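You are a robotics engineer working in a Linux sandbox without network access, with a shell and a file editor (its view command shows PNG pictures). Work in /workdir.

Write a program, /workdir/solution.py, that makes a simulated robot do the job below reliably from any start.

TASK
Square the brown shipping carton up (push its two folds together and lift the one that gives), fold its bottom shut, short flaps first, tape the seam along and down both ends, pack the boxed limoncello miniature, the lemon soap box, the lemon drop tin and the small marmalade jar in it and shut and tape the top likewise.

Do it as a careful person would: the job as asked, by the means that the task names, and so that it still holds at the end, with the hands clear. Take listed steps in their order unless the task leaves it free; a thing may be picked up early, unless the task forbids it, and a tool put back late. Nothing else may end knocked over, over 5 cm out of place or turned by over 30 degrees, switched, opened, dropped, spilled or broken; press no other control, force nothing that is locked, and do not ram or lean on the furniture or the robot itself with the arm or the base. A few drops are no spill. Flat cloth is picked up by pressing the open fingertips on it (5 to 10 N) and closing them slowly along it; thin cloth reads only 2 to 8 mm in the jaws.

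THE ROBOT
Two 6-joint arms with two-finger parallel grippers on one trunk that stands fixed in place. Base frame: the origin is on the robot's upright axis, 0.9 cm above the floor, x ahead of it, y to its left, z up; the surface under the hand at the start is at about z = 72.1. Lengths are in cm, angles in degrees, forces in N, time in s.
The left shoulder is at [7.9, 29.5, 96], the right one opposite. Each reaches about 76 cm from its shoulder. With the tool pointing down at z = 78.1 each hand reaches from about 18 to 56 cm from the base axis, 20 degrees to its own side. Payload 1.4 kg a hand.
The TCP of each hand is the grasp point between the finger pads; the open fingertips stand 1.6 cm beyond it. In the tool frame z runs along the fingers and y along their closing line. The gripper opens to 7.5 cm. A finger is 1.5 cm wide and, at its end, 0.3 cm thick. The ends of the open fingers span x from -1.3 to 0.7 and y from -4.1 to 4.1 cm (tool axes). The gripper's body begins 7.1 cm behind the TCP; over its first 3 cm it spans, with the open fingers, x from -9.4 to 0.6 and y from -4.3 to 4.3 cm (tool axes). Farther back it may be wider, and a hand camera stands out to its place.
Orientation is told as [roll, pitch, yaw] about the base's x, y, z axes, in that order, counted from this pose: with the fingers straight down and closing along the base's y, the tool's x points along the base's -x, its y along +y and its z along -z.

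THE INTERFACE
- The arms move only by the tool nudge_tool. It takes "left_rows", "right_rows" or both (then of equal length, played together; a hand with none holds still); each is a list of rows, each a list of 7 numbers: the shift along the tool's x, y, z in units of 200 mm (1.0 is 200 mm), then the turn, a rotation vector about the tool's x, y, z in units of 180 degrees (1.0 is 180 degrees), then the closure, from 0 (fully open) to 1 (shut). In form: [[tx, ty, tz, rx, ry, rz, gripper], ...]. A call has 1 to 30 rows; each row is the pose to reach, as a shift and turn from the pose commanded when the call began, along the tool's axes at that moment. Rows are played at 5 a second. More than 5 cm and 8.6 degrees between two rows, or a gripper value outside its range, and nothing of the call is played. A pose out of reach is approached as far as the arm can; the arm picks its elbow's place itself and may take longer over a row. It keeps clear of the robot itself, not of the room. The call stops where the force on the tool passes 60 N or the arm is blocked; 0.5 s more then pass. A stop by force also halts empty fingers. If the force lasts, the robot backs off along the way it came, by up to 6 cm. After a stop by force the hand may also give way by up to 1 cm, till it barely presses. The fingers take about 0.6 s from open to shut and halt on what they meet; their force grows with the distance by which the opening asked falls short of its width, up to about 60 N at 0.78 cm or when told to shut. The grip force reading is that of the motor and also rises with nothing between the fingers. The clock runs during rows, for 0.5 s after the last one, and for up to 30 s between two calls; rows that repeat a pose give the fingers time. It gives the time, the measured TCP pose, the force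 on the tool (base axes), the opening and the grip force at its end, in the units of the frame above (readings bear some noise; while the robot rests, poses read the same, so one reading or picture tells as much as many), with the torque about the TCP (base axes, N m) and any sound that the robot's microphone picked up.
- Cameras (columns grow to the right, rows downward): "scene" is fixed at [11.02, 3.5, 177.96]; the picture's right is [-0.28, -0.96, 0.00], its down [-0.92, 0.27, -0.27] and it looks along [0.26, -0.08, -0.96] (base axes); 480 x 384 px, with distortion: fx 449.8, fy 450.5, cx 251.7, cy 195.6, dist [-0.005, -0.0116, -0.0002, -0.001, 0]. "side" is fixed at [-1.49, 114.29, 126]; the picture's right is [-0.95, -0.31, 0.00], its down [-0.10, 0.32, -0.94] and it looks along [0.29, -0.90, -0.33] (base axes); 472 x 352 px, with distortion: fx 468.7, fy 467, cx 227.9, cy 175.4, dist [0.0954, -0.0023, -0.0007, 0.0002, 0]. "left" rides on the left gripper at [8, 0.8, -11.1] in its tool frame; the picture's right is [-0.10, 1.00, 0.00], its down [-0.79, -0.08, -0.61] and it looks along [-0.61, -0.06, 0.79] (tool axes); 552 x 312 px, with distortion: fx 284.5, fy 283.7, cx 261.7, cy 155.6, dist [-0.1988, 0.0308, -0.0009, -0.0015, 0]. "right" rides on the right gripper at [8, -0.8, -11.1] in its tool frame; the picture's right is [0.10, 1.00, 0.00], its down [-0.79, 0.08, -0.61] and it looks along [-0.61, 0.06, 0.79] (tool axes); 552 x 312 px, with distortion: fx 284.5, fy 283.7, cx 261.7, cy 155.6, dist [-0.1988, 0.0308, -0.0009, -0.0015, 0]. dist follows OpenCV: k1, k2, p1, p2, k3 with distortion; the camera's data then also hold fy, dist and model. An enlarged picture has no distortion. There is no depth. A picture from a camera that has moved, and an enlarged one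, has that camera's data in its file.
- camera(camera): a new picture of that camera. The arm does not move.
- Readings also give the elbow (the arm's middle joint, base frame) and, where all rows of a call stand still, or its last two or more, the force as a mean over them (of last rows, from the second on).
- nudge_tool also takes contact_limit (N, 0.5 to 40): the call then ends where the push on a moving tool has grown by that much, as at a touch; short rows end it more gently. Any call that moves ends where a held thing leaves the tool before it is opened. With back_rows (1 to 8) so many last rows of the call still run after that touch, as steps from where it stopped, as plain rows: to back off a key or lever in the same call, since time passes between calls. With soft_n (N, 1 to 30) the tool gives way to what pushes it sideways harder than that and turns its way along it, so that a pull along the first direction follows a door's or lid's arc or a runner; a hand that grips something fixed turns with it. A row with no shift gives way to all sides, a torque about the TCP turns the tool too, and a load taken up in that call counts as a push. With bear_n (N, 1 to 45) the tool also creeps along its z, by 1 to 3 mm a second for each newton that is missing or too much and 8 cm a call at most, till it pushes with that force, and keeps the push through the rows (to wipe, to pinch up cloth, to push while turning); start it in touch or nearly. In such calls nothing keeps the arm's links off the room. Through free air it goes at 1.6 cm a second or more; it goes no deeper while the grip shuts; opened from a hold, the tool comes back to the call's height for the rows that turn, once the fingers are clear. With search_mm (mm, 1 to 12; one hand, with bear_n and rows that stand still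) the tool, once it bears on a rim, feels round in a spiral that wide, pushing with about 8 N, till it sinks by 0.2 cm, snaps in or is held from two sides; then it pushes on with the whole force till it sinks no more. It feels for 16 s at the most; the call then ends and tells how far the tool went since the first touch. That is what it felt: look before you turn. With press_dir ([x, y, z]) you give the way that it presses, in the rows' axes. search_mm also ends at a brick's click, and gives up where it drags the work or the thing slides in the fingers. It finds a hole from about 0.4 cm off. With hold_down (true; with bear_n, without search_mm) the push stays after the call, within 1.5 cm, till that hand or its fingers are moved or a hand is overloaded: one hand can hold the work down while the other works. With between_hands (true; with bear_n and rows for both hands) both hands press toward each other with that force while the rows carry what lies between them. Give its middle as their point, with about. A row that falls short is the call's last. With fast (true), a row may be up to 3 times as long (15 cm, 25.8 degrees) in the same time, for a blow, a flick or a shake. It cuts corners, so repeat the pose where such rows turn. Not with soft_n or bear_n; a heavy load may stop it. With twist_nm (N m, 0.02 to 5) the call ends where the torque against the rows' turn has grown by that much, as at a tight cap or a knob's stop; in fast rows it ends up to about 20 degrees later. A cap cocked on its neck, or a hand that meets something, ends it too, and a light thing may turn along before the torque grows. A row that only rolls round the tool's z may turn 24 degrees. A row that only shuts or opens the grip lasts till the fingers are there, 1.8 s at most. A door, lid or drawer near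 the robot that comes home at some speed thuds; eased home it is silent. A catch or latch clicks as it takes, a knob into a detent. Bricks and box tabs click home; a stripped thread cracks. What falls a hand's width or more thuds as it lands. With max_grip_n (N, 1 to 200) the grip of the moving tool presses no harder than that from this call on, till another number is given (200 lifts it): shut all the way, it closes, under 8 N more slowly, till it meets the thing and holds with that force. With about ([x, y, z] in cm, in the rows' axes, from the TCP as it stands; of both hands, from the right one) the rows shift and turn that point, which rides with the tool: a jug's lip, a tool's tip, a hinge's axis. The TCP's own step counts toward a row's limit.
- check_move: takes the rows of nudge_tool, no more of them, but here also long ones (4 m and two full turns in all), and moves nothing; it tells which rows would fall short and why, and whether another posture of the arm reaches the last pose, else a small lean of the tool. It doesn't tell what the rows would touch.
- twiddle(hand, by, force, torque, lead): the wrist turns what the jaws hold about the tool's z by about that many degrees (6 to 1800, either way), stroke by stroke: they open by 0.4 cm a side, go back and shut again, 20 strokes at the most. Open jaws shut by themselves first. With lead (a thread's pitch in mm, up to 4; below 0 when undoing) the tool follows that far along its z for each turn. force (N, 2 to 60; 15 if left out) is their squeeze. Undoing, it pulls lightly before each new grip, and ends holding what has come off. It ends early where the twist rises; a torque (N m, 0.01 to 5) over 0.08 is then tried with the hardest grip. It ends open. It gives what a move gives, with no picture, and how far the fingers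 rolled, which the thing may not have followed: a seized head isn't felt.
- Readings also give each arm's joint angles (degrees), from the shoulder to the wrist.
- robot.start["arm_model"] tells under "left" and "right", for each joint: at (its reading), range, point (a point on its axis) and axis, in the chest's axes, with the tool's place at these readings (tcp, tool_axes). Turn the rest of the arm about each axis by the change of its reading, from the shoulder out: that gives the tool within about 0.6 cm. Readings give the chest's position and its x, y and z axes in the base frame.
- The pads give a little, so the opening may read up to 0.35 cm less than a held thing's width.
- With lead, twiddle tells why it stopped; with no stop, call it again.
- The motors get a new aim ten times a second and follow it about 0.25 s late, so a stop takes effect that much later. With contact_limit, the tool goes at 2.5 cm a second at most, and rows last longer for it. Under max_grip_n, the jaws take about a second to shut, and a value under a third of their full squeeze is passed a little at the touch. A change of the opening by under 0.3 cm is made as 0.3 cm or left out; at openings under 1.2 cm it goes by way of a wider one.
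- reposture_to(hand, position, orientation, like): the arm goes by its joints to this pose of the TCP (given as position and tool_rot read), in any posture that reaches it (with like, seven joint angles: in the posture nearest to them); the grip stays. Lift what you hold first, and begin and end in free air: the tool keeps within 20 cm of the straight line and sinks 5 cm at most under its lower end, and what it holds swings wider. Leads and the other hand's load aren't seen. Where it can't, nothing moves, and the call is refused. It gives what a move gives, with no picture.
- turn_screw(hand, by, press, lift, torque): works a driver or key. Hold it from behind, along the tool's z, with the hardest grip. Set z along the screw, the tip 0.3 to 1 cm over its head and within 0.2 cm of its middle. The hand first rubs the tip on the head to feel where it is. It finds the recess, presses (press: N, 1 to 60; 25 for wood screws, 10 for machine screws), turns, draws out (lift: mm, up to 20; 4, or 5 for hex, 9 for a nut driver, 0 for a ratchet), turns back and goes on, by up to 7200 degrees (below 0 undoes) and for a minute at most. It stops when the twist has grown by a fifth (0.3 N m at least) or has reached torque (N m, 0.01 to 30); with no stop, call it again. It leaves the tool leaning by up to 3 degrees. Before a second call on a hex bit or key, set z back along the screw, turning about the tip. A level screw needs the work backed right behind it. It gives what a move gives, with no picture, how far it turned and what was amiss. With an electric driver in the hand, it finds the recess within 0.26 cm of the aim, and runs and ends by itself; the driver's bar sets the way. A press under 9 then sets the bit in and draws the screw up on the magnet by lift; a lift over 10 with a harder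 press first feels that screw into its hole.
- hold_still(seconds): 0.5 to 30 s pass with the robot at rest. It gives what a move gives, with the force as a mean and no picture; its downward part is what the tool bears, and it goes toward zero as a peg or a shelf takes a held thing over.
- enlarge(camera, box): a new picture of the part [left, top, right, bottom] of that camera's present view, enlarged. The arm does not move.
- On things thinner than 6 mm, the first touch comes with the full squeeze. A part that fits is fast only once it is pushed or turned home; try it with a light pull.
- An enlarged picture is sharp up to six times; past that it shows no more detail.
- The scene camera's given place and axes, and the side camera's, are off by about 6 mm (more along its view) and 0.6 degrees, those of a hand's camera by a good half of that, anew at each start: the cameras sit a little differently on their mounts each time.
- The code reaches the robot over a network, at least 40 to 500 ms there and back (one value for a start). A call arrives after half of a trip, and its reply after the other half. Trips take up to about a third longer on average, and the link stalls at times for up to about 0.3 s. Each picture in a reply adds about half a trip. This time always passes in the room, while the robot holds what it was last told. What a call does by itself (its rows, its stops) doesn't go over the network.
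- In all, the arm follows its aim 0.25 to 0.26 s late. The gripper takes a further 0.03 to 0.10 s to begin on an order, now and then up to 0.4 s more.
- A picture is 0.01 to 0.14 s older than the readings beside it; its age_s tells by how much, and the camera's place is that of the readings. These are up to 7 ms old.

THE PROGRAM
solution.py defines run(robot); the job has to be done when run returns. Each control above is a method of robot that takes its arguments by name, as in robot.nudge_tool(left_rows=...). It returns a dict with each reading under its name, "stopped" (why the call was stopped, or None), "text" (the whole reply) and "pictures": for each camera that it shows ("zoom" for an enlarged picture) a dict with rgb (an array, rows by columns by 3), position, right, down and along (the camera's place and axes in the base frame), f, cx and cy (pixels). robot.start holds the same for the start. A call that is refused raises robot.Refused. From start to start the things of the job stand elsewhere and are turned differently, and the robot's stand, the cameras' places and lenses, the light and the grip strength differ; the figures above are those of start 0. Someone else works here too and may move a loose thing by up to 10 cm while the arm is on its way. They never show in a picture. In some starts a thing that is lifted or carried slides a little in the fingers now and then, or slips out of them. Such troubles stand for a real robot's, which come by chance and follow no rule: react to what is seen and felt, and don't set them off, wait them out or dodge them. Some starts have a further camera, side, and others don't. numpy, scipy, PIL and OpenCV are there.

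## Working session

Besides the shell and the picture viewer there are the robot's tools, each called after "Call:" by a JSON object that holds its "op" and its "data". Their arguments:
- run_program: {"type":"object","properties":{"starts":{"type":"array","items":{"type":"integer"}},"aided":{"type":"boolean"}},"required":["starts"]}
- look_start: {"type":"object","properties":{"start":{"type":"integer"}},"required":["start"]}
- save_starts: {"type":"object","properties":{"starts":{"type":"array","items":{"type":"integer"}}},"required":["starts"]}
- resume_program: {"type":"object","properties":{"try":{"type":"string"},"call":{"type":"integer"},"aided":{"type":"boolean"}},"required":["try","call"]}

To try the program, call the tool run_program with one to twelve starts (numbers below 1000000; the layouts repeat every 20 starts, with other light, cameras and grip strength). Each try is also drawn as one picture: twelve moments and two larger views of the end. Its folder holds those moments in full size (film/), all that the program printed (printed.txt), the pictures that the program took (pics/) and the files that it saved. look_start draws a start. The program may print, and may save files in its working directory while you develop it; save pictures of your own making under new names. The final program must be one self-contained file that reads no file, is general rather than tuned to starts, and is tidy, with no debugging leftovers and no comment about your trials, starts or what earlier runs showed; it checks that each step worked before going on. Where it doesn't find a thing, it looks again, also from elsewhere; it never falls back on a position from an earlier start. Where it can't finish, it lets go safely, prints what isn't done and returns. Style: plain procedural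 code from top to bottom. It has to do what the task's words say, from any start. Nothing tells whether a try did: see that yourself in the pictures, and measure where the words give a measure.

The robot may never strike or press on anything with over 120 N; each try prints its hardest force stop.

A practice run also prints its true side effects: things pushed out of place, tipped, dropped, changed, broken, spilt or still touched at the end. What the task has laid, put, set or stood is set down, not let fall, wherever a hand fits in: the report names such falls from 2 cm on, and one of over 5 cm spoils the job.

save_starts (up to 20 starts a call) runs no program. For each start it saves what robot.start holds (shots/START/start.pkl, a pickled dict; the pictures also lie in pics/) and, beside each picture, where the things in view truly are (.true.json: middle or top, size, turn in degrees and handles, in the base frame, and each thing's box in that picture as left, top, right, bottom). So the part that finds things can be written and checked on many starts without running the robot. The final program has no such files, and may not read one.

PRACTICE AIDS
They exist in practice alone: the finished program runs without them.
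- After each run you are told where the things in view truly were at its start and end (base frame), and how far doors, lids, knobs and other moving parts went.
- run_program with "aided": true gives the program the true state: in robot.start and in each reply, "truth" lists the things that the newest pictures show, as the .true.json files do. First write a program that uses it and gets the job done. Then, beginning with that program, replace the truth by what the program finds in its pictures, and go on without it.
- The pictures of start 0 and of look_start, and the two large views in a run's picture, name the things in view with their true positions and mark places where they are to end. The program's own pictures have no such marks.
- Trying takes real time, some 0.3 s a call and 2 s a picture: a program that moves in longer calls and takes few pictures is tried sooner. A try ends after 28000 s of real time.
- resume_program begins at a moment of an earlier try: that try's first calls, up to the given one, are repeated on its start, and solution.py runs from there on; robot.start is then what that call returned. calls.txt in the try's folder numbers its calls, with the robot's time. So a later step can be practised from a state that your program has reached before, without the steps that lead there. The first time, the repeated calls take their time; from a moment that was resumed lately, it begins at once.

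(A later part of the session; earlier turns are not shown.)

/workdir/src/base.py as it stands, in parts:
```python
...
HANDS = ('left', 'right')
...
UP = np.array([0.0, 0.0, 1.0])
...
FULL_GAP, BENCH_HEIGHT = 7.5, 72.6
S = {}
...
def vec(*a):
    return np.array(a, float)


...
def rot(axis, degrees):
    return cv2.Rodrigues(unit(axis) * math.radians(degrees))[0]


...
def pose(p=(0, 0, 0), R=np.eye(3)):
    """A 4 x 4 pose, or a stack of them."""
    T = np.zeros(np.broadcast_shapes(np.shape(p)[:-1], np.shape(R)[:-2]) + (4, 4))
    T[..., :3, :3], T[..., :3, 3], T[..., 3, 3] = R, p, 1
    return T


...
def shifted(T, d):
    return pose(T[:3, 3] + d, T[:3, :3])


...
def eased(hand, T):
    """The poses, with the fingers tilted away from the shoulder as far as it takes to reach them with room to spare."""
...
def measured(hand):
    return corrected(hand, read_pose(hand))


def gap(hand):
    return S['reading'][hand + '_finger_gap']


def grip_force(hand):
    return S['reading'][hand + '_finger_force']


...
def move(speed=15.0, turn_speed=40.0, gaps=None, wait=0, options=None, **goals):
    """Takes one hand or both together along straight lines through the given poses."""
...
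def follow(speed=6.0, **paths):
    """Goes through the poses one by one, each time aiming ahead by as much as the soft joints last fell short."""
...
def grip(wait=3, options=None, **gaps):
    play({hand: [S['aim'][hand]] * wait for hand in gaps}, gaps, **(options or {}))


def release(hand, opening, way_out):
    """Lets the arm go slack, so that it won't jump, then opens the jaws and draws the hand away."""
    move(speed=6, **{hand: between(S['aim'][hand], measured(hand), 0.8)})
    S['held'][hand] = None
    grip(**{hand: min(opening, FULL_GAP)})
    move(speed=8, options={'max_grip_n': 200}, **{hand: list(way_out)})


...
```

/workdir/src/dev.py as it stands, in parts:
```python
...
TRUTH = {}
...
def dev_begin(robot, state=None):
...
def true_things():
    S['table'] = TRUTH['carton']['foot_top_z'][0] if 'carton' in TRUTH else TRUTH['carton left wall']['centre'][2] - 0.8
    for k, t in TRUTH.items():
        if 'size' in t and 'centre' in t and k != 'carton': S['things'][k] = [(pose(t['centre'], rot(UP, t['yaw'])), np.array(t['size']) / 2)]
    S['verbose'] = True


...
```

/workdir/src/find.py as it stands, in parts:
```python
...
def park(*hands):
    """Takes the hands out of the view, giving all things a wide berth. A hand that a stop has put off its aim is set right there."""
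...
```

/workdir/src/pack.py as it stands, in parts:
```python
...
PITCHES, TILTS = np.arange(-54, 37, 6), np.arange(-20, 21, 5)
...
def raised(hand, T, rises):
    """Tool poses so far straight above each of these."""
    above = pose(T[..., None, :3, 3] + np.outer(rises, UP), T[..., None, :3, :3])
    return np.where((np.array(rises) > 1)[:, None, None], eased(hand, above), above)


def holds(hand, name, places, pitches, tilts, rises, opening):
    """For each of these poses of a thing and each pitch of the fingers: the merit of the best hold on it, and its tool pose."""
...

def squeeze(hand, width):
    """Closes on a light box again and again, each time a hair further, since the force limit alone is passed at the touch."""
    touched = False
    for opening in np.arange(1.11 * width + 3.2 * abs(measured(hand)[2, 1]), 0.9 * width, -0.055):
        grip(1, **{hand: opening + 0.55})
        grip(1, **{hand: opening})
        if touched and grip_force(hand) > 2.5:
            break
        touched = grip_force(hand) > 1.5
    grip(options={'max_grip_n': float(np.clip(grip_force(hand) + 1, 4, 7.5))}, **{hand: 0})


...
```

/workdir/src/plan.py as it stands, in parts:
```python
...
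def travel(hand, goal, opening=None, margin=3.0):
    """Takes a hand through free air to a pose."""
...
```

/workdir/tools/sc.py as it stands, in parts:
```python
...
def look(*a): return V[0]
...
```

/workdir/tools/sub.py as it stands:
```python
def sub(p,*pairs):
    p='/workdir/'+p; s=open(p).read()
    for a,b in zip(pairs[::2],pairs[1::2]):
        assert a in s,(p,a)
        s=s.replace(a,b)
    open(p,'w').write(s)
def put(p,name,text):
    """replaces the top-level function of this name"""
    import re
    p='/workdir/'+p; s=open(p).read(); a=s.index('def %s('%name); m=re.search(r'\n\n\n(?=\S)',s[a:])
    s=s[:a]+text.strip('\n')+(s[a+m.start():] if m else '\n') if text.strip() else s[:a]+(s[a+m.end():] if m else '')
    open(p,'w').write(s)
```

```bash
cd /workdir && for r in 085 086 088 089 090; do echo "== $r"; cut -c1-420 runs/${r}_start14/printed.txt | head -12; done; ls -t exp/p*.py exp/q*.py; cat exp/q3.py | cut -c1-200
```

```text
== 085

first 1.5
3.91/6/2s>3.91/6 3.91/6>3.91/5 3.93/2>3.84/7 3.75/6>3.75/6 3.68/6>3.68/6 3.72/2/2s>3.61/7 3.58/6 crack>3.58/5 3.56/6>3.56/6 3.56/5>3.56/6 3.56/6>3.56/6 3.58/2/2s>3.56/6 3.56/5>3.56/6 3.58/2>3.54/6 3.56/5>3.56/6 
first 3
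3.58/2/2s>3.54/6 3.58/2>3.56/5 3.54/7>3.54/7 3.51/6>3.51/6 3.50/6>3.50/5 3.50/5/2s>3.50/6 3.50/6>3.50/5 3.50/6>3.50/6 3.50/6>3.50/6 3.54/2>3.50/6 3.54/3/2s>3.50/6 3.54/2>3.49/7 3.53/2>3.49/7 3.49/6>3.49/6 3.47/6>3.47/6 3.49/5/3s>3.49/4 3.49/6>3.49/6 3.49/6>3.49/6 3.46/7>3.46/7 3.50/2>3.44/8 3.49/2/3s>3.44/8 3.44/6>3.44/7 3.44/7>3.44/7 3.44/6>3.44/6 3.44/6>3.44/6 3.44/6/3s>3.44/6 3.44/7>3.44/7 3.49/2>3.43/7 3.49/2>3.4
first 5
3.44/7/2s>3.44/7 3.44/6>3.44/7 3.42/9>3.42/10 3.44/6>3.44/7 3.44/7>3.44/6 3.44/6/2s>3.44/6 3.44/6>3.44/6 3.42/7>3.42/7 3.42/8>3.42/7 3.42/7>3.42/7 3.40/10/2s>3.40/10 3.42/7>3.42/7 3.42/7>3.42/7 3.42/6>3.42/6 3.42/6>3.42/6 3.42/6/3s>3.42/7 3.40/7>3.40/7 3.40/7>3.40/7 3.40/7>3.40/7 3.40/7>3.40/6 
== 086
fine steps
4.10:4.10/0 4.04:4.00/0 3.98:4.00/0 3.92:3.93/2 3.86:3.91/4 3.80:3.91/5 3.74:3.86/10 
4.11:4.07/0 4.05:4.07/0 3.99:3.98/0 3.93:3.98/0 3.87:3.92/3 3.81:3.91/5 3.75:3.81/3 3.69:3.79/5 3.63:3.77/9 
4.13:4.16/0 4.07:4.06/0 4.01:4.06/0 3.95:3.96/0 3.89:3.86/0 3.83:3.86/0 3.77:3.81/3 3.71:3.79/5 3.65:3.71/4 3.59:3.64/0 crack 3.53:3.54/0 3.47:3.44/0 
4.14:4.14/0 4.08:4.05/0 4.02:4.05/0 3.96:3.93/0 3.90:3.93/0 3.84:3.84/0 3.78:3.74/0 3.72:3.74/0 3.66:3.64/0 3.60:3.64/0 3.54:3.54/0 3.48:3.44/0 
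hybrid
3.74/0 3.74/0 3.64/0 3.65/0 3.65/0 3.67/0 3.58/0 3.70/0 3.70/0 3.70/0 3.70/0 3.70/0 3.70/0 3.60/0 3.72/0 3.72/0 3.72/0 3.63/0 3.72/0 3.72/0 3.63/0 3.72/0 3.63/0 3.63/0 3.72/0 3.72/0 3.72/0 3.72/0 3.51/0 3.74/0 3.74/0 3.74/0 3.65/0 3.65/0 3.65/0 3.56/0 
plain
3.66:3.65/0 3.60:3.56/0 3.54:3.56/0 3.48:3.46/0 3.42:3.46/0 3.36:3.36/0 3.30:3.28/2 3.20:3.25/4 3.10:3.22/10 
== 088
7.50:3.70/7 7.50:3.70/6 7.50:3.70/5 7.41:3.65/5 7.46:3.65/6 7.45:3.65/5 7.35:3.61/5 7.31:3.58/5 crack 7.38:3.56/5 7.35:3.56/5 7.25:3.53/6 7.34:3.53/6 7.22:3.51/6 7.21:3.49/6 7.20:3.49/7 7.18:3.47/6 7.17:3.46/7 7.15:3.44/7 7.15:3.44/7 7.15:3.44/7 7.15:3.44/7 7.04:3.43/6 7.03:3.42/7 7.01:3.42/7 7.01:3.42/8 7.01:3.42/7 7.01:3.40/7 7.00:3.42/6 6.92:3.42/5 6.92:3.42/6 6.92:3.42/6 6.92:3.42/5 6.80:3.42/6 6.80:3.42/7 6.80:3
== 089
0.36:3.86/9 0.50:3.92/3 0.63:3.88/8 0.77:3.89/7 0.91:3.70/7 0.43:3.71/6 0.56:3.65/5 0.70:3.61/6 0.84:3.56/6 crack 0.97:3.51/6 0.49:3.51/6 0.63:3.50/6 0.76:3.49/6 0.90:3.46/6 0.42:3.47/5 0.56:3.44/7 0.69:3.44/7 0.83:3.43/7 0.97:3.43/7 0.48:3.43/5 0.62:3.42/7 0.76:3.42/6 0.89:3.42/8 0.41:3.42/6 0.55:3.42/7 0.69:3.42/7 0.82:3.40/7 0.96:3.42/6 0.48:3.42/5 0.61:3.42/7 0.75:3.42/5 0.89:3.40/7 0.40:3.42/6 0.54:3.42/6 0.68:3
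== 090
time course
7.5 ['22.2 3.91/6', '23.1 3.91/6', '23.9 3.91/6', '24.7 3.91/5', '25.5 3.91/6', '26.4 3.91/6']
7.5 ['30.1 3.60/3', '30.9 3.63/7', '31.8 3.63/7', '32.6 3.63/7', '33.4 3.63/7', '34.2 3.63/7']
2 ['37.5 3.67/3', '38.3 3.67/2', '39.2 3.67/2', '40.0 3.67/3', '40.8 3.67/2', '41.6 3.67/2']
2 ['44.9 3.65/4', '45.7 3.65/4', '46.5 3.65/4', '47.3 3.65/5', '48.2 3.65/4', '49.0 3.65/4']
ramps
3.64/5 3.61/6 3.65/2 3.65/1 3.57/6 crack 3.54/5 3.54/6 3.54/6 clock: 949.0
left_position: [44.07, 11.0, 75.94]
left_tool_rot: [0.0, 4.9, 60.7]
left_force: [0.4, -0.8, 0.0]
left_torque: [0.0, 0.01, -0.02]
left_finger_gap: 3.65
exp/q3.py
exp/q2.py
exp/q1.py
exp/p3.py
exp/p2.py
exp/p1.py
#use base plan see spot find survey square handle tape close pack dev
def run(robot):
    robot=dev_begin(robot); S['verbose']=1; park(*HANDS); look(); true_things()
    K,a,_=true_carton(); note_carton(K,a); C=bench_frame(); along=C[:3,0]; Rs={}
    for hand,way,p in (('left',1,(-11.8,-1,0)),('right',-1,(27,-1,0.3))):
        R=np.array([rot((1,0,0),spin) @ down(yaw) for spin in range(-20,56,5) for yaw in (90,-90)])
        i,m=choose(hand, C @ placed([p], R), -2*np.abs(R[:,2,0]+0.3), 3, opening=0.1, boxes=[], touching=True, partner=False); Rs[hand]=R[i]
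    stop, start = C @ placed((-11.7, -1, -0.3), Rs['left']), C @ placed((28.5, -1, -0.3), Rs['right'])
    travel('left', eased('left', shifted(stop, 4 * UP - 2.5 * along)), 0.1)
    move(speed=5, left=[shifted(stop, UP - 2.5 * along), pressing('left',shifted(stop, -2.5 * along),(-4*UP,TIP)), pressing('left', stop, (-4 * UP, TIP))])
    travel('right', eased('right', shifted(start, 4 * UP)), 0.1)
    move(speed=3, wait=2, right=pressing('right',start,(-6*UP,TIP))); z=at(inv(C)@measured('right'),TIP)[2]
    move(speed=3, right=C@placed([(28.5,-1,z)],Rs['right'])[0]); move(speed=3, wait=2,right=C@placed((22,-1,z),Rs['right']))
    L,Rr=[at(inv(C)@measured(h),TIP) for h in HANDS]; print(fm(L),fm(Rr),z); stop=C@placed(L,Rs['left'])
    def sq(F,z,l,r):
        move(speed=5,turn_speed=10,wait=2,left=pressing('left',rocked(stop,C,-l),(F*along-7*UP,TIP)),right=pressing('right',rocked(C@placed(Rr+(-0.7,0,z),Rs['right']),C,r),(-F*along,TIP)))
        return true_carton()[1]
    sq(8,0,15,6)
    for F in (11,13,15,17,19,21,23):
        for l,r in ((15,6),(11,10),(19,10),(19,2),(11,2),(15,6)):
            a=sq(F,1.3,l,r)
            if a>3: break
        print(F,l,r,fm((-force('left')@along,force('right')@along),0),'%.1f'%a,end=' | ')
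        if a>3: break
    if a>3:
        for F in (F,F-3,F-6,F-9,F-12): print('z3',F,'%.1f'%sq(F,4,15,6),fm((-force('left')@along,force('right')@along),0),end=' | ')
```

```bash
cd /workdir && grep -n "^GOODS" -A6 src/*.py | cut -c1-200 && cat > exp/g3.py <<'E'
#use base plan see spot find survey square handle tape close pack main dev
SEE_LEGS = False
def run(robot):
    robot = dev_begin(robot); S['verbose'] = 0; park(*HANDS); look(); true_things(); S['verbose'] = 0
    import io, contextlib
    for name, modes in (('lemon soap box', (200, 4) * 5), ('boxed limoncello miniature', (4,) * 10)):
        t = TRUTH[name]; size = np.array(t['size']); G = pose(np.array(t['centre']) - size[2] / 2 * UP, rot(UP, t['yaw'] + 90 * (size[1] > size[0])))
        S['sizes'][name] = vec(size[:2].max(), size[:2].min(), size[2]); S['poses'][name] = G; width = size[:2].min()
        hand, (m, T) = max(((h, holds(h, name, [G], np.array([-12, 0, 12]), TILTS, (0, 3, 7), FULL_GAP)) for h in HANDS), key=lambda x: x[1][0].max() + 0.5 * (x[0] == 'right'))
        start = T[0, m[0].argmax()]; print(name, hand, width)
        travel(hand, eased(hand, shifted(start, 7 * UP)), FULL_GAP)
        follow(**{hand: raised(hand, start, (6, 3.5, 0, 0))}); A = S['aim'][hand]
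        for i, mode in enumerate(modes):
            o = []
            with contextlib.redirect_stdout(io.StringIO()):
                move(gaps={hand: width + 1.5}, options={'max_grip_n': mode}, **{hand: A @ pose((0, 0.3 * (-1) ** (i // 2), 0), rot(UP, 3 * (-1) ** i))}); n = 0
                for opening in np.arange(width + 0.2 + 0.011 * i, 0.85 * width, -0.055):
                    grip(1, **{hand: opening + 0.55}); c = S['robot'].n
                    grip(1, **{hand: opening}); o.append('%.2f:%.2f/%.0f%s%s' % (opening, gap(hand), grip_force(hand), 'S' * (S['robot'].n - c > 1), S['reading'].get('heard') or ''))
                    n += grip_force(hand) > 2
                    if n == 2: break
                grip(options={'max_grip_n': 4.5}, **{hand: 0})
            print(mode, *o[-4:], '> %.2f/%.0f' % (gap(hand), grip_force(hand)))
        release(hand, FULL_GAP, raised(hand, start, (3, 7)))
E
python3 tools/build.py exp/g3.py
```

```text
src/spot.py:3:GOODS = {'limoncello': vec(11.4, 3.8, 3.8), 'soap box': vec(7.9, 5.0, 3.0), 'tin': vec(5.6, 5.6, 3.0), 'jar': vec(5.2, 5.2, 4.1)}
src/spot.py-4-SQUARE, ROUND = CUBE[::2, :2], np.array([toward(a)[:2] for a in range(0, 360, 15)])
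src/spot.py-5-GREY, WOOD, CARD, WHITE, INK = (150, 150, 150), (195, 160, 120), (180, 140, 95), (235, 232, 220), (160, 165, 190)
src/spot.py-6-SHEET_SLOPE = rot((1, 0, 0), 62)
src/spot.py-7-
src/spot.py-8-
src/spot.py-9-def prism(colour, shape, x, y, length, width, *heights):
```

Call:
{"op": "run_program", "data": {"starts": [112,113], "aided": true}}

```text
start 112: the program ran to its end; ended at 317 s after 265 calls; force stops 0; side effects: none; picture: runs/108_start112/film.png
truly, at the start (base frame, cm): brown shipping carton middle [25.0, -27.7, 72.8], turned -126.0 degrees; boxed limoncello miniature middle [42.7, -0.6, 75.3], turned -60.0 degrees; brown shipping carton inside top [21.4, -25.1, 80.5], turned -126.0 degrees; lemon soap box middle [35.2, -4.4, 74.9], turned -60.0 degrees; lemon drop tin middle [49.9, 7.9, 74.9], turned -63.0 degrees; small marmalade jar middle [53.9, 0.1, 75.5], turned -63.0 degrees; terracotta tile middle [41.7, 44.4, 73.1], turned -103.0 degrees; brown shipping carton left top flap middle [34.0, -29.8, 73.5], turned to 0.0 degrees (shut 90.0, open 0.0); brown shipping carton front top flap middle [32.2, -32.8, 72.8], turned to 0.0 degrees (shut 90.0, open 0.0); folded blue t-shirt middle [60.4, 39.1, 77.8], turned -103.0 degrees; brown shipping carton left wall middle [27.1, -24.8, 73.5], turned to 2.0 degrees (shut 90.0, open 0.0); folded blue t-shirt middle [60.4, 38.6, 75.7], turned -102.0 degrees; folded blue t-shirt middle [60.4, 39.2, 73.7], turned -105.0 degrees; brown shipping carton back top flap middle [23.5, -45.0, 73.8], turned to 0.0 degrees (shut 90.0, open 0.0); brown shipping carton left bottom flap middle [20.2, -19.9, 73.5], turned to 0.0 degrees (shut 90.0, open 0.0); brown shipping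 carton back wall middle [16.3, -39.9, 73.8], turned to 178.0 degrees (shut 90.0, open 0.0)
truly, at the end (base frame, cm): brown shipping carton middle [25.0, -27.7, 72.8], turned -126.0 degrees; boxed limoncello miniature middle [42.8, -0.4, 75.3], turned -59.0 degrees; brown shipping carton inside top [21.4, -25.1, 80.5], turned -126.0 degrees; lemon soap box middle [35.2, -4.5, 74.9], turned -57.0 degrees; lemon drop tin middle [49.9, 7.9, 74.9], turned -63.0 degrees; small marmalade jar middle [53.9, 0.1, 75.5], turned -63.0 degrees; order board middle [44.4, 0.3, 73.1], turned -63.0 degrees; brown shipping carton left wall middle [27.1, -24.8, 73.5], turned to 2.0 degrees (shut 90.0, open 0.0); brown shipping carton left bottom flap middle [20.2, -19.9, 73.5], turned to 0.0 degrees (shut 90.0, open 0.0); brown shipping carton left top flap middle [34.0, -29.8, 73.5], turned to 0.0 degrees (shut 90.0, open 0.0); lemon print tea towel middle [74.6, -7.9, 74.5], its own corners [[84.0, -8.2, 72.8], [73.5, 3.8, 72.8], [65.8, -20.3, 72.8], [87.9, -12.3, 72.8]], 31% lying open; brown shipping carton front bottom flap middle [17.8, -22.5, 72.8], turned to 0.0 degrees (shut 90.0, open 0.0); brown shipping carton front top flap middle [32.2, -32.8, 72.8], turned to 0.0 degrees (shut 90.0, open 0.0); folded blue t-shirt middle [60.4, 38.6, 75.7], turned -102.0 degrees; folded blue t-shirt middle [60.4, 39.1, 77.8], turned -103.0 degrees; folded blue t-shirt middle [60.4, 39.2, 73.7], turned -105.0 degrees
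truly, parts that move: brown shipping carton left top flap turns from 90 (shut) to 0 (open) degrees: 0 at the start, 0 to 0 on the way, 0 at the end; brown shipping carton front top flap turns from 90 (shut) to 0 (open) degrees: 0 at the start, 0 to 0 on the way, 0 at the end; brown shipping carton left wall turns from 90 (shut) to 0 (open) degrees: 2 at the start, 2 to 2 on the way, 2 at the end; brown shipping carton back top flap turns from 90 (shut) to 0 (open) degrees: 0 at the start, 0 to 0 on the way, 0 at the end; brown shipping carton left bottom flap turns from 90 (shut) to 0 (open) degrees: 0 at the start, 0 to 0 on the way, 0 at the end; brown shipping carton back wall turns from 90 (shut) to 0 (open) degrees: 178 at the start, 178 to 178 on the way, 178 at the end; brown shipping carton front bottom flap turns from 90 (shut) to 0 (open) degrees: 0 at the start, 0 to 0 on the way, 0 at the end; brown shipping carton back bottom flap turns from 90 (shut) to 0 (open) degrees: 0 at the start, 0 to 0 on the way, 0 at the end
lemon soap box right 5.0
200 5.04:5.01/1 4.98:5.01/0 4.93:4.99/4 4.87:4.99/11 > 4.99/5
4 5.21:5.22/0 5.16:5.15/8 5.10:5.15/6 > 5.15/5
200 5.00:4.99/1 4.95:4.99/0 4.89:4.99/5 4.84:4.97/10 > 4.99/5
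4 5.23:5.15/3 5.18:5.13/4 > 5.13/4
200 5.08:5.04/0 5.02:5.04/0 4.97:4.99/2 4.91:4.99/5 > 4.99/5
4 5.20:5.20/1 5.15:5.13/2 5.09:5.13/4 5.04:5.11/5 > 5.11/5
200 5.05:5.01/0 4.99:5.01/0 4.94:4.99/4 4.88:4.99/5 > 4.99/5
4 5.28:5.38/0 5.22:5.13/3 5.17:5.11/4 > 5.11/4
200 5.07:5.11/0 5.01:5.01/0 4.96:4.99/4 4.90:4.99/5 > 4.99/5
4 5.24:5.13/2 5.19:5.13/5 5.13:5.13/1 5.08:5.11/4 > 5.11/4
boxed limoncello miniature right 3.8
4 3.83:3.82/0 3.78:3.80/2 3.72:3.77/4 3.67:3.75/9 > 3.75/6
4 4.01:3.96/5 3.96:3.93/4 > 3.93/4
4 3.97:3.98/0 3.91:3.80/0 3.86:3.77/4 3.80:3.75/5 > 3.75/5
4 4.03:4.00/2 3.98:4.09/0 3.92:3.98/4 3.87:3.91/8 > 3.91/7
4 3.93:3.91/0 3.88:3.77/2 3.82:3.80/1 3.77:3.77/4 > 3.77/4
4 4.05:4.19/0 4.00:4.00/2 3.94:3.93/7 > 3.93/7
4 3.90:3.84/0 3.85:3.80/2 3.79:3.80/0 3.74:3.75/8 > 3.75/8
4 4.08:4.14/0 4.02:3.93/4 3.97:3.91/6 > 3.91/5
4 3.98:3.82/0 3.92:3.82/0 3.87:3.77/3 3.81:3.77/4 > 3.77/5
4 4.10:4.07/0 4.04:4.00/1 3.99:3.98/3 3.93:3.96/4 > 3.96/5

start 113: the program crashed; ended at 168 s after 125 calls; force stops 0; side effects: none; picture: runs/108_start113/film.png
truly, at the start (base frame, cm): brown shipping carton middle [38.7, -27.6, 72.3], turned -112.0 degrees; boxed limoncello miniature middle [48.2, 4.4, 74.9], turned 155.0 degrees; brown shipping carton inside top [34.5, -26.0, 80.0], turned -112.0 degrees; lemon soap box middle [52.0, 11.6, 74.5], turned 155.0 degrees; lemon drop tin middle [47.8, -6.7, 74.4], turned 152.0 degrees; small marmalade jar middle [39.1, -2.1, 74.9], turned 152.0 degrees; terracotta tile middle [37.2, 49.5, 72.6], turned -91.0 degrees; folded blue t-shirt middle [56.7, 48.3, 77.3], turned -90.0 degrees; brown shipping carton front bottom flap middle [30.4, -24.3, 72.3], turned to 0.0 degrees (shut 90.0, open 0.0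); folded blue t-shirt middle [56.7, 47.8, 75.2], turned -89.0 degrees; brown shipping carton back bottom flap middle [24.9, -38.2, 73.2], turned to 0.0 degrees (shut 90.0, open 0.0); brown shipping carton back wall middle [33.1, -41.5, 73.2], turned to 178.0 degrees (shut 90.0, open 0.0); brown shipping carton left bottom flap middle [32.1, -21.2, 73.0], turned to 0.0 degrees (shut 90.0, open 0.0); brown shipping carton left wall middle [40.0, -24.3, 73.0], turned to 2.0 degrees (shut 90.0, open 0.0); folded blue t-shirt middle [56.6, 48.4, 73.2], turned -92.0 degrees; brown shipping carton front top flap middle [46.9, -30.9, 72.3], turned to 0.0 degrees (shut 90.0, open 0.0)
truly, at the end (base frame, cm): brown shipping carton middle [38.7, -27.6, 72.3], turned -112.0 degrees; boxed limoncello miniature middle [48.2, 4.4, 74.9], turned 155.0 degrees; brown shipping carton inside top [34.5, -26.0, 80.0], turned -112.0 degrees; lemon soap box middle [52.1, 11.9, 74.5], turned 153.0 degrees; lemon drop tin middle [47.8, -6.7, 74.4], turned 152.0 degrees; small marmalade jar middle [39.1, -2.1, 74.9], turned 152.0 degrees; order board middle [47.3, 2.7, 72.5], turned 152.0 degrees; lemon print tea towel middle [80.8, 5.5, 73.9], its own corners [[90.0, 7.4, 72.2], [77.1, 16.7, 72.2], [74.8, -8.5, 72.2], [94.7, 4.2, 72.2]], 31% lying open; folded blue t-shirt middle [56.7, 47.8, 75.2], turned -89.0 degrees; folded blue t-shirt middle [56.7, 48.3, 77.3], turned -90.0 degrees; folded blue t-shirt middle [56.6, 48.4, 73.2], turned -92.0 degrees; brown shipping carton left wall middle [40.0, -24.3, 73.0], turned to 2.0 degrees (shut 90.0, open 0.0); brown shipping carton left bottom flap middle [32.1, -21.2, 73.0], turned to 0.0 degrees (shut 90.0, open 0.0); brown shipping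 carton left top flap middle [47.8, -27.5, 73.0], turned to 0.0 degrees (shut 90.0, open 0.0); terracotta tile middle [37.2, 49.5, 72.6], turned -91.0 degrees; brown shipping carton front bottom flap middle [30.4, -24.3, 72.3], turned to 0.0 degrees (shut 90.0, open 0.0)
truly, parts that move: brown shipping carton front bottom flap turns from 90 (shut) to 0 (open) degrees: 0 at the start, 0 to 0 on the way, 0 at the end; brown shipping carton back bottom flap turns from 90 (shut) to 0 (open) degrees: 0 at the start, 0 to 0 on the way, 0 at the end; brown shipping carton back wall turns from 90 (shut) to 0 (open) degrees: 178 at the start, 178 to 178 on the way, 178 at the end; brown shipping carton left bottom flap turns from 90 (shut) to 0 (open) degrees: 0 at the start, 0 to 0 on the way, 0 at the end; brown shipping carton left wall turns from 90 (shut) to 0 (open) degrees: 2 at the start, 2 to 2 on the way, 2 at the end; brown shipping carton front top flap turns from 90 (shut) to 0 (open) degrees: 0 at the start, 0 to 0 on the way, 0 at the end; brown shipping carton back top flap turns from 90 (shut) to 0 (open) degrees: 0 at the start, 0 to 0 on the way, 0 at the end; brown shipping carton left top flap turns from 90 (shut) to 0 (open) degrees: 0 at the start, 0 to 0 on the way, 0 at the end
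lemon soap box left 5.1
200 5.30:5.32/1 5.25:5.32/5 5.19:5.32/7 > 5.32/6
4 5.26:5.21/0 5.20:5.21/0 5.15:5.15/2 5.09:5.15/4 > 5.15/4
200 5.32:5.35/0 5.27:5.29/2 5.21:5.26/4 5.16:5.24/5 > 5.24/6
4 5.33:5.24/0 5.28:5.24/0 5.22:5.18/7 5.17:5.18/5 > 5.18/6
200 5.34:5.38/0 5.29:5.29/1 5.23:5.26/4 5.18:5.26/5 > 5.26/5
4 5.30:5.26/0 5.25:5.21/2 5.19:5.29/0 5.14:5.18/4 > 5.18/5
200 5.31:5.29/0 5.26:5.29/0 5.20:5.24/3 5.15:5.24/4 > 5.24/5
4 5.27:5.21/0 5.21:5.18/2 5.16:5.18/4 5.10:5.15/10 > 5.18/6
200 5.33:5.38/0 5.28:5.32/2 5.22:5.29/4 5.17:5.26/21 > 5.29/6
4 5.29:5.29/0 5.23:5.21/1 5.18:5.18/5 5.12:5.18/5 > 5.18/5
boxed limoncello miniature right 3.9
Traceback (most recent call last):
  File "solution.py", line 2644, in run
    travel(hand, eased(hand, shifted(start, 7 * UP)), FULL_GAP)
    ~~~~~~^^^^^^^^^^^^^^^^^^^^^^^^^^^^^^^^^^^^^^^^^^^^^^^^^^^^^
  File "solution.py", line 524, in travel
    raise Failed('the %s hand cannot reach where it should go' % hand)
<run_path>.Failed: the right hand cannot reach where it should go
```

```bash
cd /workdir && cat > exp/g3.py <<'E'
#use base plan see spot find survey square handle tape close pack main dev
SEE_LEGS = False
def run(robot):
    robot = dev_begin(robot); S['verbose'] = 0; park(*HANDS); look(); true_things(); S['verbose'] = 0
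    import io, contextlib
    for name, modes, pitch in (('lemon soap box', (200, 4) * 4, 27), ('boxed limoncello miniature', (4,) * 12, -12)):
        t = TRUTH[name]; size = np.array(t['size']); G = pose(np.array(t['centre']) - size[2] / 2 * UP, rot(UP, t['yaw'] + 90 * (size[1] > size[0])))
        S['sizes'][name] = vec(size[:2].max(), size[:2].min(), size[2]); S['poses'][name] = G; width = size[:2].min()
        ways = [(h, *holds(h, name, [G], PITCHES, TILTS, (0, 3, 7), FULL_GAP)) for h in HANDS]
        hand, m, T = max(((h, np.minimum(m[0], 0) - np.abs(PITCHES - pitch) / 20 + 0.5 * (h == 'right'), T) for h, m, T in ways), key=lambda x: x[1].max())
        start = T[0, m.argmax()]; print('\n', name, hand, width, PITCHES[m.argmax()])
        if m.max() < -5: continue
        travel(hand, eased(hand, shifted(start, 7 * UP)), FULL_GAP)
        follow(**{hand: raised(hand, start, (6, 3.5, 0, 0))}); A = S['aim'][hand]
        for i, mode in enumerate(modes):
            with contextlib.redirect_stdout(io.StringIO()):
                move(gaps={hand: width + 1.5}, options={'max_grip_n': mode}, **{hand: A}); n = 0; o = []
                for opening in np.arange(width + 0.25 + 0.011 * i, 0.85 * width, -0.055):
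                    grip(1, **{hand: opening + 0.55}); c = S['robot'].n
                    grip(1, **{hand: opening})
                    if grip_force(hand) > 1.6: o.append('%.2f/%.0f%s%s' % (gap(hand), grip_force(hand), 'S' * (S['robot'].n - c > 1), S['reading'].get('heard') or ''))
                    if len(o) == (4 if 'soap' in name else 1): break
                grip(options={'max_grip_n': 4.5}, **{hand: 0})
            print(mode if 'soap' in name else '', *o, '>%.2f/%.0f' % (gap(hand), grip_force(hand)), end=' |')
        release(hand, FULL_GAP, raised(hand, start, (3, 7))); park(hand)
E
python3 tools/build.py exp/g3.py
```

```text
(no output)
```

Call:
{"op": "run_program", "data": {"starts": [112,116], "aided": true}}

```text
start 112: the program ran to its end; ended at 381 s after 324 calls; force stops 0; side effects: none; picture: runs/109_start112/film.png
truly, at the start (base frame, cm): brown shipping carton middle [25.0, -27.7, 72.8], turned -126.0 degrees; boxed limoncello miniature middle [42.7, -0.6, 75.3], turned -60.0 degrees; brown shipping carton inside top [21.4, -25.1, 80.5], turned -126.0 degrees; lemon soap box middle [35.2, -4.4, 74.9], turned -60.0 degrees; lemon drop tin middle [49.9, 7.9, 74.9], turned -63.0 degrees; small marmalade jar middle [53.9, 0.1, 75.5], turned -63.0 degrees; terracotta tile middle [41.7, 44.4, 73.1], turned -103.0 degrees; brown shipping carton left top flap middle [34.0, -29.8, 73.5], turned to 0.0 degrees (shut 90.0, open 0.0); brown shipping carton front top flap middle [32.2, -32.8, 72.8], turned to 0.0 degrees (shut 90.0, open 0.0); folded blue t-shirt middle [60.4, 39.1, 77.8], turned -103.0 degrees; brown shipping carton left wall middle [27.1, -24.8, 73.5], turned to 2.0 degrees (shut 90.0, open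 0.0); folded blue t-shirt middle [60.4, 38.6, 75.7], turned -102.0 degrees; folded blue t-shirt middle [60.4, 39.2, 73.7], turned -105.0 degrees; brown shipping carton back top flap middle [23.5, -45.0, 73.8], turned to 0.0 degrees (shut 90.0, open 0.0); brown shipping carton left bottom flap middle [20.2, -19.9, 73.5], turned to 0.0 degrees (shut 90.0, open 0.0); brown shipping carton back wall middle [16.3, -39.9, 73.8], turned to 178.0 degrees (shut 90.0, open 0.0)
truly, at the end (base frame, cm): brown shipping carton middle [25.0, -27.7, 72.8], turned -126.0 degrees; boxed limoncello miniature middle [43.0, -0.4, 75.3], turned -57.0 degrees; brown shipping carton inside top [21.4, -25.1, 80.5], turned -126.0 degrees; lemon soap box middle [35.3, -4.2, 74.9], turned -59.0 degrees; lemon drop tin middle [49.9, 7.9, 74.9], turned -63.0 degrees; small marmalade jar middle [53.9, 0.1, 75.5], turned -63.0 degrees
truly, parts that move: brown shipping carton left top flap turns from 90 (shut) to 0 (open) degrees: 0 at the start, 0 to 0 on the way, 0 at the end; brown shipping carton front top flap turns from 90 (shut) to 0 (open) degrees: 0 at the start, 0 to 0 on the way, 0 at the end; brown shipping carton left wall turns from 90 (shut) to 0 (open) degrees: 2 at the start, 2 to 2 on the way, 2 at the end; brown shipping carton back top flap turns from 90 (shut) to 0 (open) degrees: 0 at the start, 0 to 0 on the way, 0 at the end; brown shipping carton left bottom flap turns from 90 (shut) to 0 (open) degrees: 0 at the start, 0 to 0 on the way, 0 at the end; brown shipping carton back wall turns from 90 (shut) to 0 (open) degrees: 178 at the start, 178 to 178 on the way, 178 at the end; brown shipping carton front bottom flap turns from 90 (shut) to 0 (open) degrees: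 0 at the start, 0 to 0 on the way, 0 at the end; brown shipping carton back bottom flap turns from 90 (shut) to 0 (open) degrees: 0 at the start, 0 to 0 on the way, 0 at the end

 lemon soap box right 5.0 24
200 5.08/4 5.06/20 5.06/10 5.06/10 >5.08/6 |4 5.08/5 5.08/6 5.08/5 5.06/9 >5.08/6 |200 5.01/50S 5.08/6 5.06/11 5.06/10 >5.08/6 |4 5.08/4 5.08/5 5.06/21 5.06/20 >5.08/6 |200 5.08/4 5.06/20 5.06/10 5.06/16 >5.08/6 |4 5.08/4 5.08/5 5.08/6 5.06/10 >5.08/6 |200 5.08/5 5.08/5 5.06/10 5.06/11 >5.08/6 |4 5.08/3 5.08/5 5.08/5 5.06/10 >5.06/6 |
 boxed limoncello miniature right 3.8 -12
 3.82/5 >3.82/5 | 3.84/4 >3.84/4 | 3.84/4 >3.84/3 | 3.84/3 >3.84/3 | 3.84/4 >3.84/4 | 3.86/2 >3.82/5 | 3.84/2 >3.77/6 | 3.82/3 >3.80/4 | 3.82/2 >3.77/5 | 3.80/4 >3.80/4 | 3.80/5 >3.80/5 | 3.80/3 >3.80/3 |

start 116: the program ran to its end; ended at 321 s after 249 calls; force stops 0; side effects: none; picture: runs/109_start116/film.png
truly, at the start (base frame, cm): brown shipping carton middle [39.3, -18.8, 73.0], turned -67.0 degrees; boxed limoncello miniature middle [45.1, 11.9, 75.6], turned -35.0 degrees; brown shipping carton inside top [35.2, -20.5, 80.7], turned -67.0 degrees; lemon soap box middle [39.9, 5.1, 75.1], turned -35.0 degrees; lemon drop tin middle [47.8, 23.3, 75.2], turned -38.0 degrees; small marmalade jar middle [55.4, 17.4, 75.8], turned -38.0 degrees; brown shipping carton left bottom flap middle [30.1, -18.9, 73.7], turned to 0.0 degrees (shut 90.0, open 0.0); brown shipping carton front bottom flap middle [31.1, -22.3, 73.0], turned to 0.0 degrees (shut 90.0, open 0.0); brown shipping carton left wall middle [37.9, -15.5, 73.7], turned to 2.0 degrees (shut 90.0, open 0.0); brown shipping carton back bottom flap middle [37.0, -36.0, 73.9], turned to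 0.0 degrees (shut 90.0, open 0.0); terracotta tile middle [38.3, 55.7, 73.3], turned -87.0 degrees; brown shipping carton back wall middle [45.2, -32.5, 73.9], turned to 178.0 degrees (shut 90.0, open 0.0); brown shipping carton left top flap middle [45.7, -12.2, 73.7], turned to 0.0 degrees (shut 90.0, open 0.0); brown shipping carton front top flap middle [47.4, -15.3, 73.0], turned to 0.0 degrees (shut 90.0, open 0.0); brown shipping carton back top flap middle [53.3, -29.0, 73.9], turned to 0.0 degrees (shut 90.0, open 0.0); folded blue t-shirt middle [57.8, 55.7, 78.0], turned -87.0 degrees
truly, at the end (base frame, cm): brown shipping carton middle [39.3, -18.8, 73.0], turned -67.0 degrees; boxed limoncello miniature middle [45.6, 12.6, 75.6], turned -35.0 degrees; brown shipping carton inside top [35.2, -20.5, 80.7], turned -67.0 degrees; lemon soap box middle [40.4, 6.0, 75.1], turned -34.0 degrees; lemon drop tin middle [47.8, 23.3, 75.2], turned -38.0 degrees; small marmalade jar middle [55.4, 17.4, 75.8], turned -38.0 degrees
truly, parts that move: brown shipping carton left bottom flap turns from 90 (shut) to 0 (open) degrees: 0 at the start, 0 to 0 on the way, 0 at the end; brown shipping carton front bottom flap turns from 90 (shut) to 0 (open) degrees: 0 at the start, 0 to 0 on the way, 0 at the end; brown shipping carton left wall turns from 90 (shut) to 0 (open) degrees: 2 at the start, 2 to 2 on the way, 2 at the end; brown shipping carton back bottom flap turns from 90 (shut) to 0 (open) degrees: 0 at the start, 0 to 0 on the way, 0 at the end; brown shipping carton back wall turns from 90 (shut) to 0 (open) degrees: 178 at the start, 178 to 178 on the way, 178 at the end; brown shipping carton left top flap turns from 90 (shut) to 0 (open) degrees: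 0 at the start, 0 to 0 on the way, 0 at the end; brown shipping carton front top flap turns from 90 (shut) to 0 (open) degrees: 0 at the start, 0 to 0 on the way, 0 at the end; brown shipping carton back top flap turns from 90 (shut) to 0 (open) degrees: 0 at the start, 0 to 0 on the way, 0 at the end

 lemon soap box right 5.1 24
200 5.16/3 5.16/4 5.12/10 5.12/10 >5.16/6 |4 5.16/4 5.16/4 5.12/10 5.12/20 >5.12/5 |200 5.16/4 5.16/5 5.12/10 5.12/10 >5.12/6 |4 5.16/4 5.12/9 5.12/10 5.12/20 >5.12/6 |200 5.16/4 5.12/11 5.12/10 5.12/16 >5.12/6 |4 5.12/4 5.12/9 5.12/8 5.12/10 >5.12/5 |200 5.12/4 5.12/4 5.12/10 5.12/10 >5.12/6 |4 5.16/3 5.12/9 5.12/6 5.12/10 >5.12/6 |
 boxed limoncello miniature right 3.9 -18
 4.08/13S >4.08/7 | 4.16/4 >4.16/4 | 4.16/4 >4.16/3 | 4.16/4 >4.12/4 | 4.16/5 >4.16/6 | 4.16/4 >4.16/3 | 4.20/2 >4.12/6 | 4.12/4 >4.12/5 | 4.16/2 >4.12/7 | 4.16/3 >4.16/3 | 4.16/3 >4.16/3 | 4.16/2 >4.16/3 |
```

```bash
cd /workdir && cat > /tmp/e.py <<'E'
exec(open('tools/sub.py').read())
put('src/pack.py','squeeze','''def squeeze(hand, width):
    """Closes on a light box again and again, each time a hair further, since the force limit alone is passed at the touch."""
    gently = {'max_grip_n': 4.5}
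    for opening in np.arange(1.11 * width + 3.2 * abs(measured(hand)[2, 1]), 0.9 * width, -0.055):
        grip(1, gently, **{hand: opening + 0.55})
        grip(1, **{hand: opening})
        if grip_force(hand) > 1.6:
            break
    grip(3, gently, **{hand: 0})
''')
E
python3 /tmp/e.py; grep -n "def squeeze(hand" -A12 src/pack.py | tail -4; grep -n "def load_missing" -A3 src/base.py; cut -c1-170 runs/107_start118/log.txt; sed -n 4,14p runs/107_start115/log.txt | cut -c1-220
```

```text
89-
90-
91-def transfer(hand, name, place, start, end, wary):
92-    """Takes a thing up and sets it down elsewhere; tells whether it did."""
315:def load_missing(hand):
316-    return S['held'][hand] is not None and min(gap(hand), grip_force(hand)) < 1.2
317-
318-
   squaring place (42 -16 -92) -1.3 room 1.3; now (29 -17 -87) -25.7
   drag left right (42 -16 -92)
   check every row is in reach
   squaring place (42 -16 -92) -1.3 room 1.3; now (37 -17 -76) -9.0
   drag left right (39 -16 -85)
   squaring place (42 -16 -92) -1.3 room 1.3; now (37 -17 -78) -7.6
   edge right (42 -15 -95)
   squaring place (42 -16 -92) -1.3 room 1.3; now (42 -16 -93) -1.4
   calibrated on 19 of 19 tips 4 cost 67 table 71.83
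   calibrated on 19 of 19 tips 4 cost 94 table 71.92
CHECKPOINT 1 call 148 clock 267.4
   squaring place (42 -18 -98) 0.2 room 1.5; now (43 -19 -92) -0.5
[172] push_folds: (44 -23 -91) a29  sh0.58 | a30 
[193] overbend: (41 -3 -70) a21  sh0.49 WIDE30 | a27  OFF 1.9 16
Trouble: the left hand cannot reach where it should go
   FAILED [193] travel:524 < push_folds:1318 < square_up:1377
[201] take_stock: (41 -3 -70) a30  sh0.57 | a27  OFF 1.1 16
Trouble: the carton is not to be seen
   FAILED [220] see_carton:1466 < overbend:1369 < square_up:1379
Trouble: the carton is not to be seen
   FAILED [230] see_carton:1466 < take_stock:2358
Not done: square the carton, fold the bottom shut, tape the bottom, pack the goods, fold the top shut, tape the top, put the tape gun back
CHECKPOINT 1 call 68 clock 172.8
   squaring place (46 -14 -116) 6.7 room 4.6; now (49 -11 -94) 4.8
   drag left right (46 -14 -116)
   squaring place (46 -14 -116) 6.7 room 4.6; now (47 -14 -113) 6.5
[112] push_folds: (45 -19 -112) a35  sh0.78 | a35 
   [116] left hand out of reach, approached as far as the arm can: row 12 (row 12: the arm would meet the robot's body; short by 0.4 cm and 1.0 degrees)
Trouble: a hand met something
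   FAILED [118] play:350 < move:371 < overbend:1363 < square_up:1379
[129] take_stock: (46 -16 -112) a34  sh0.80 | a35 
[141] overbend: (48 -11 -111) a87  sh0.87 | a86 
CHECKPOINT 2 call 142 clock 399.8
```

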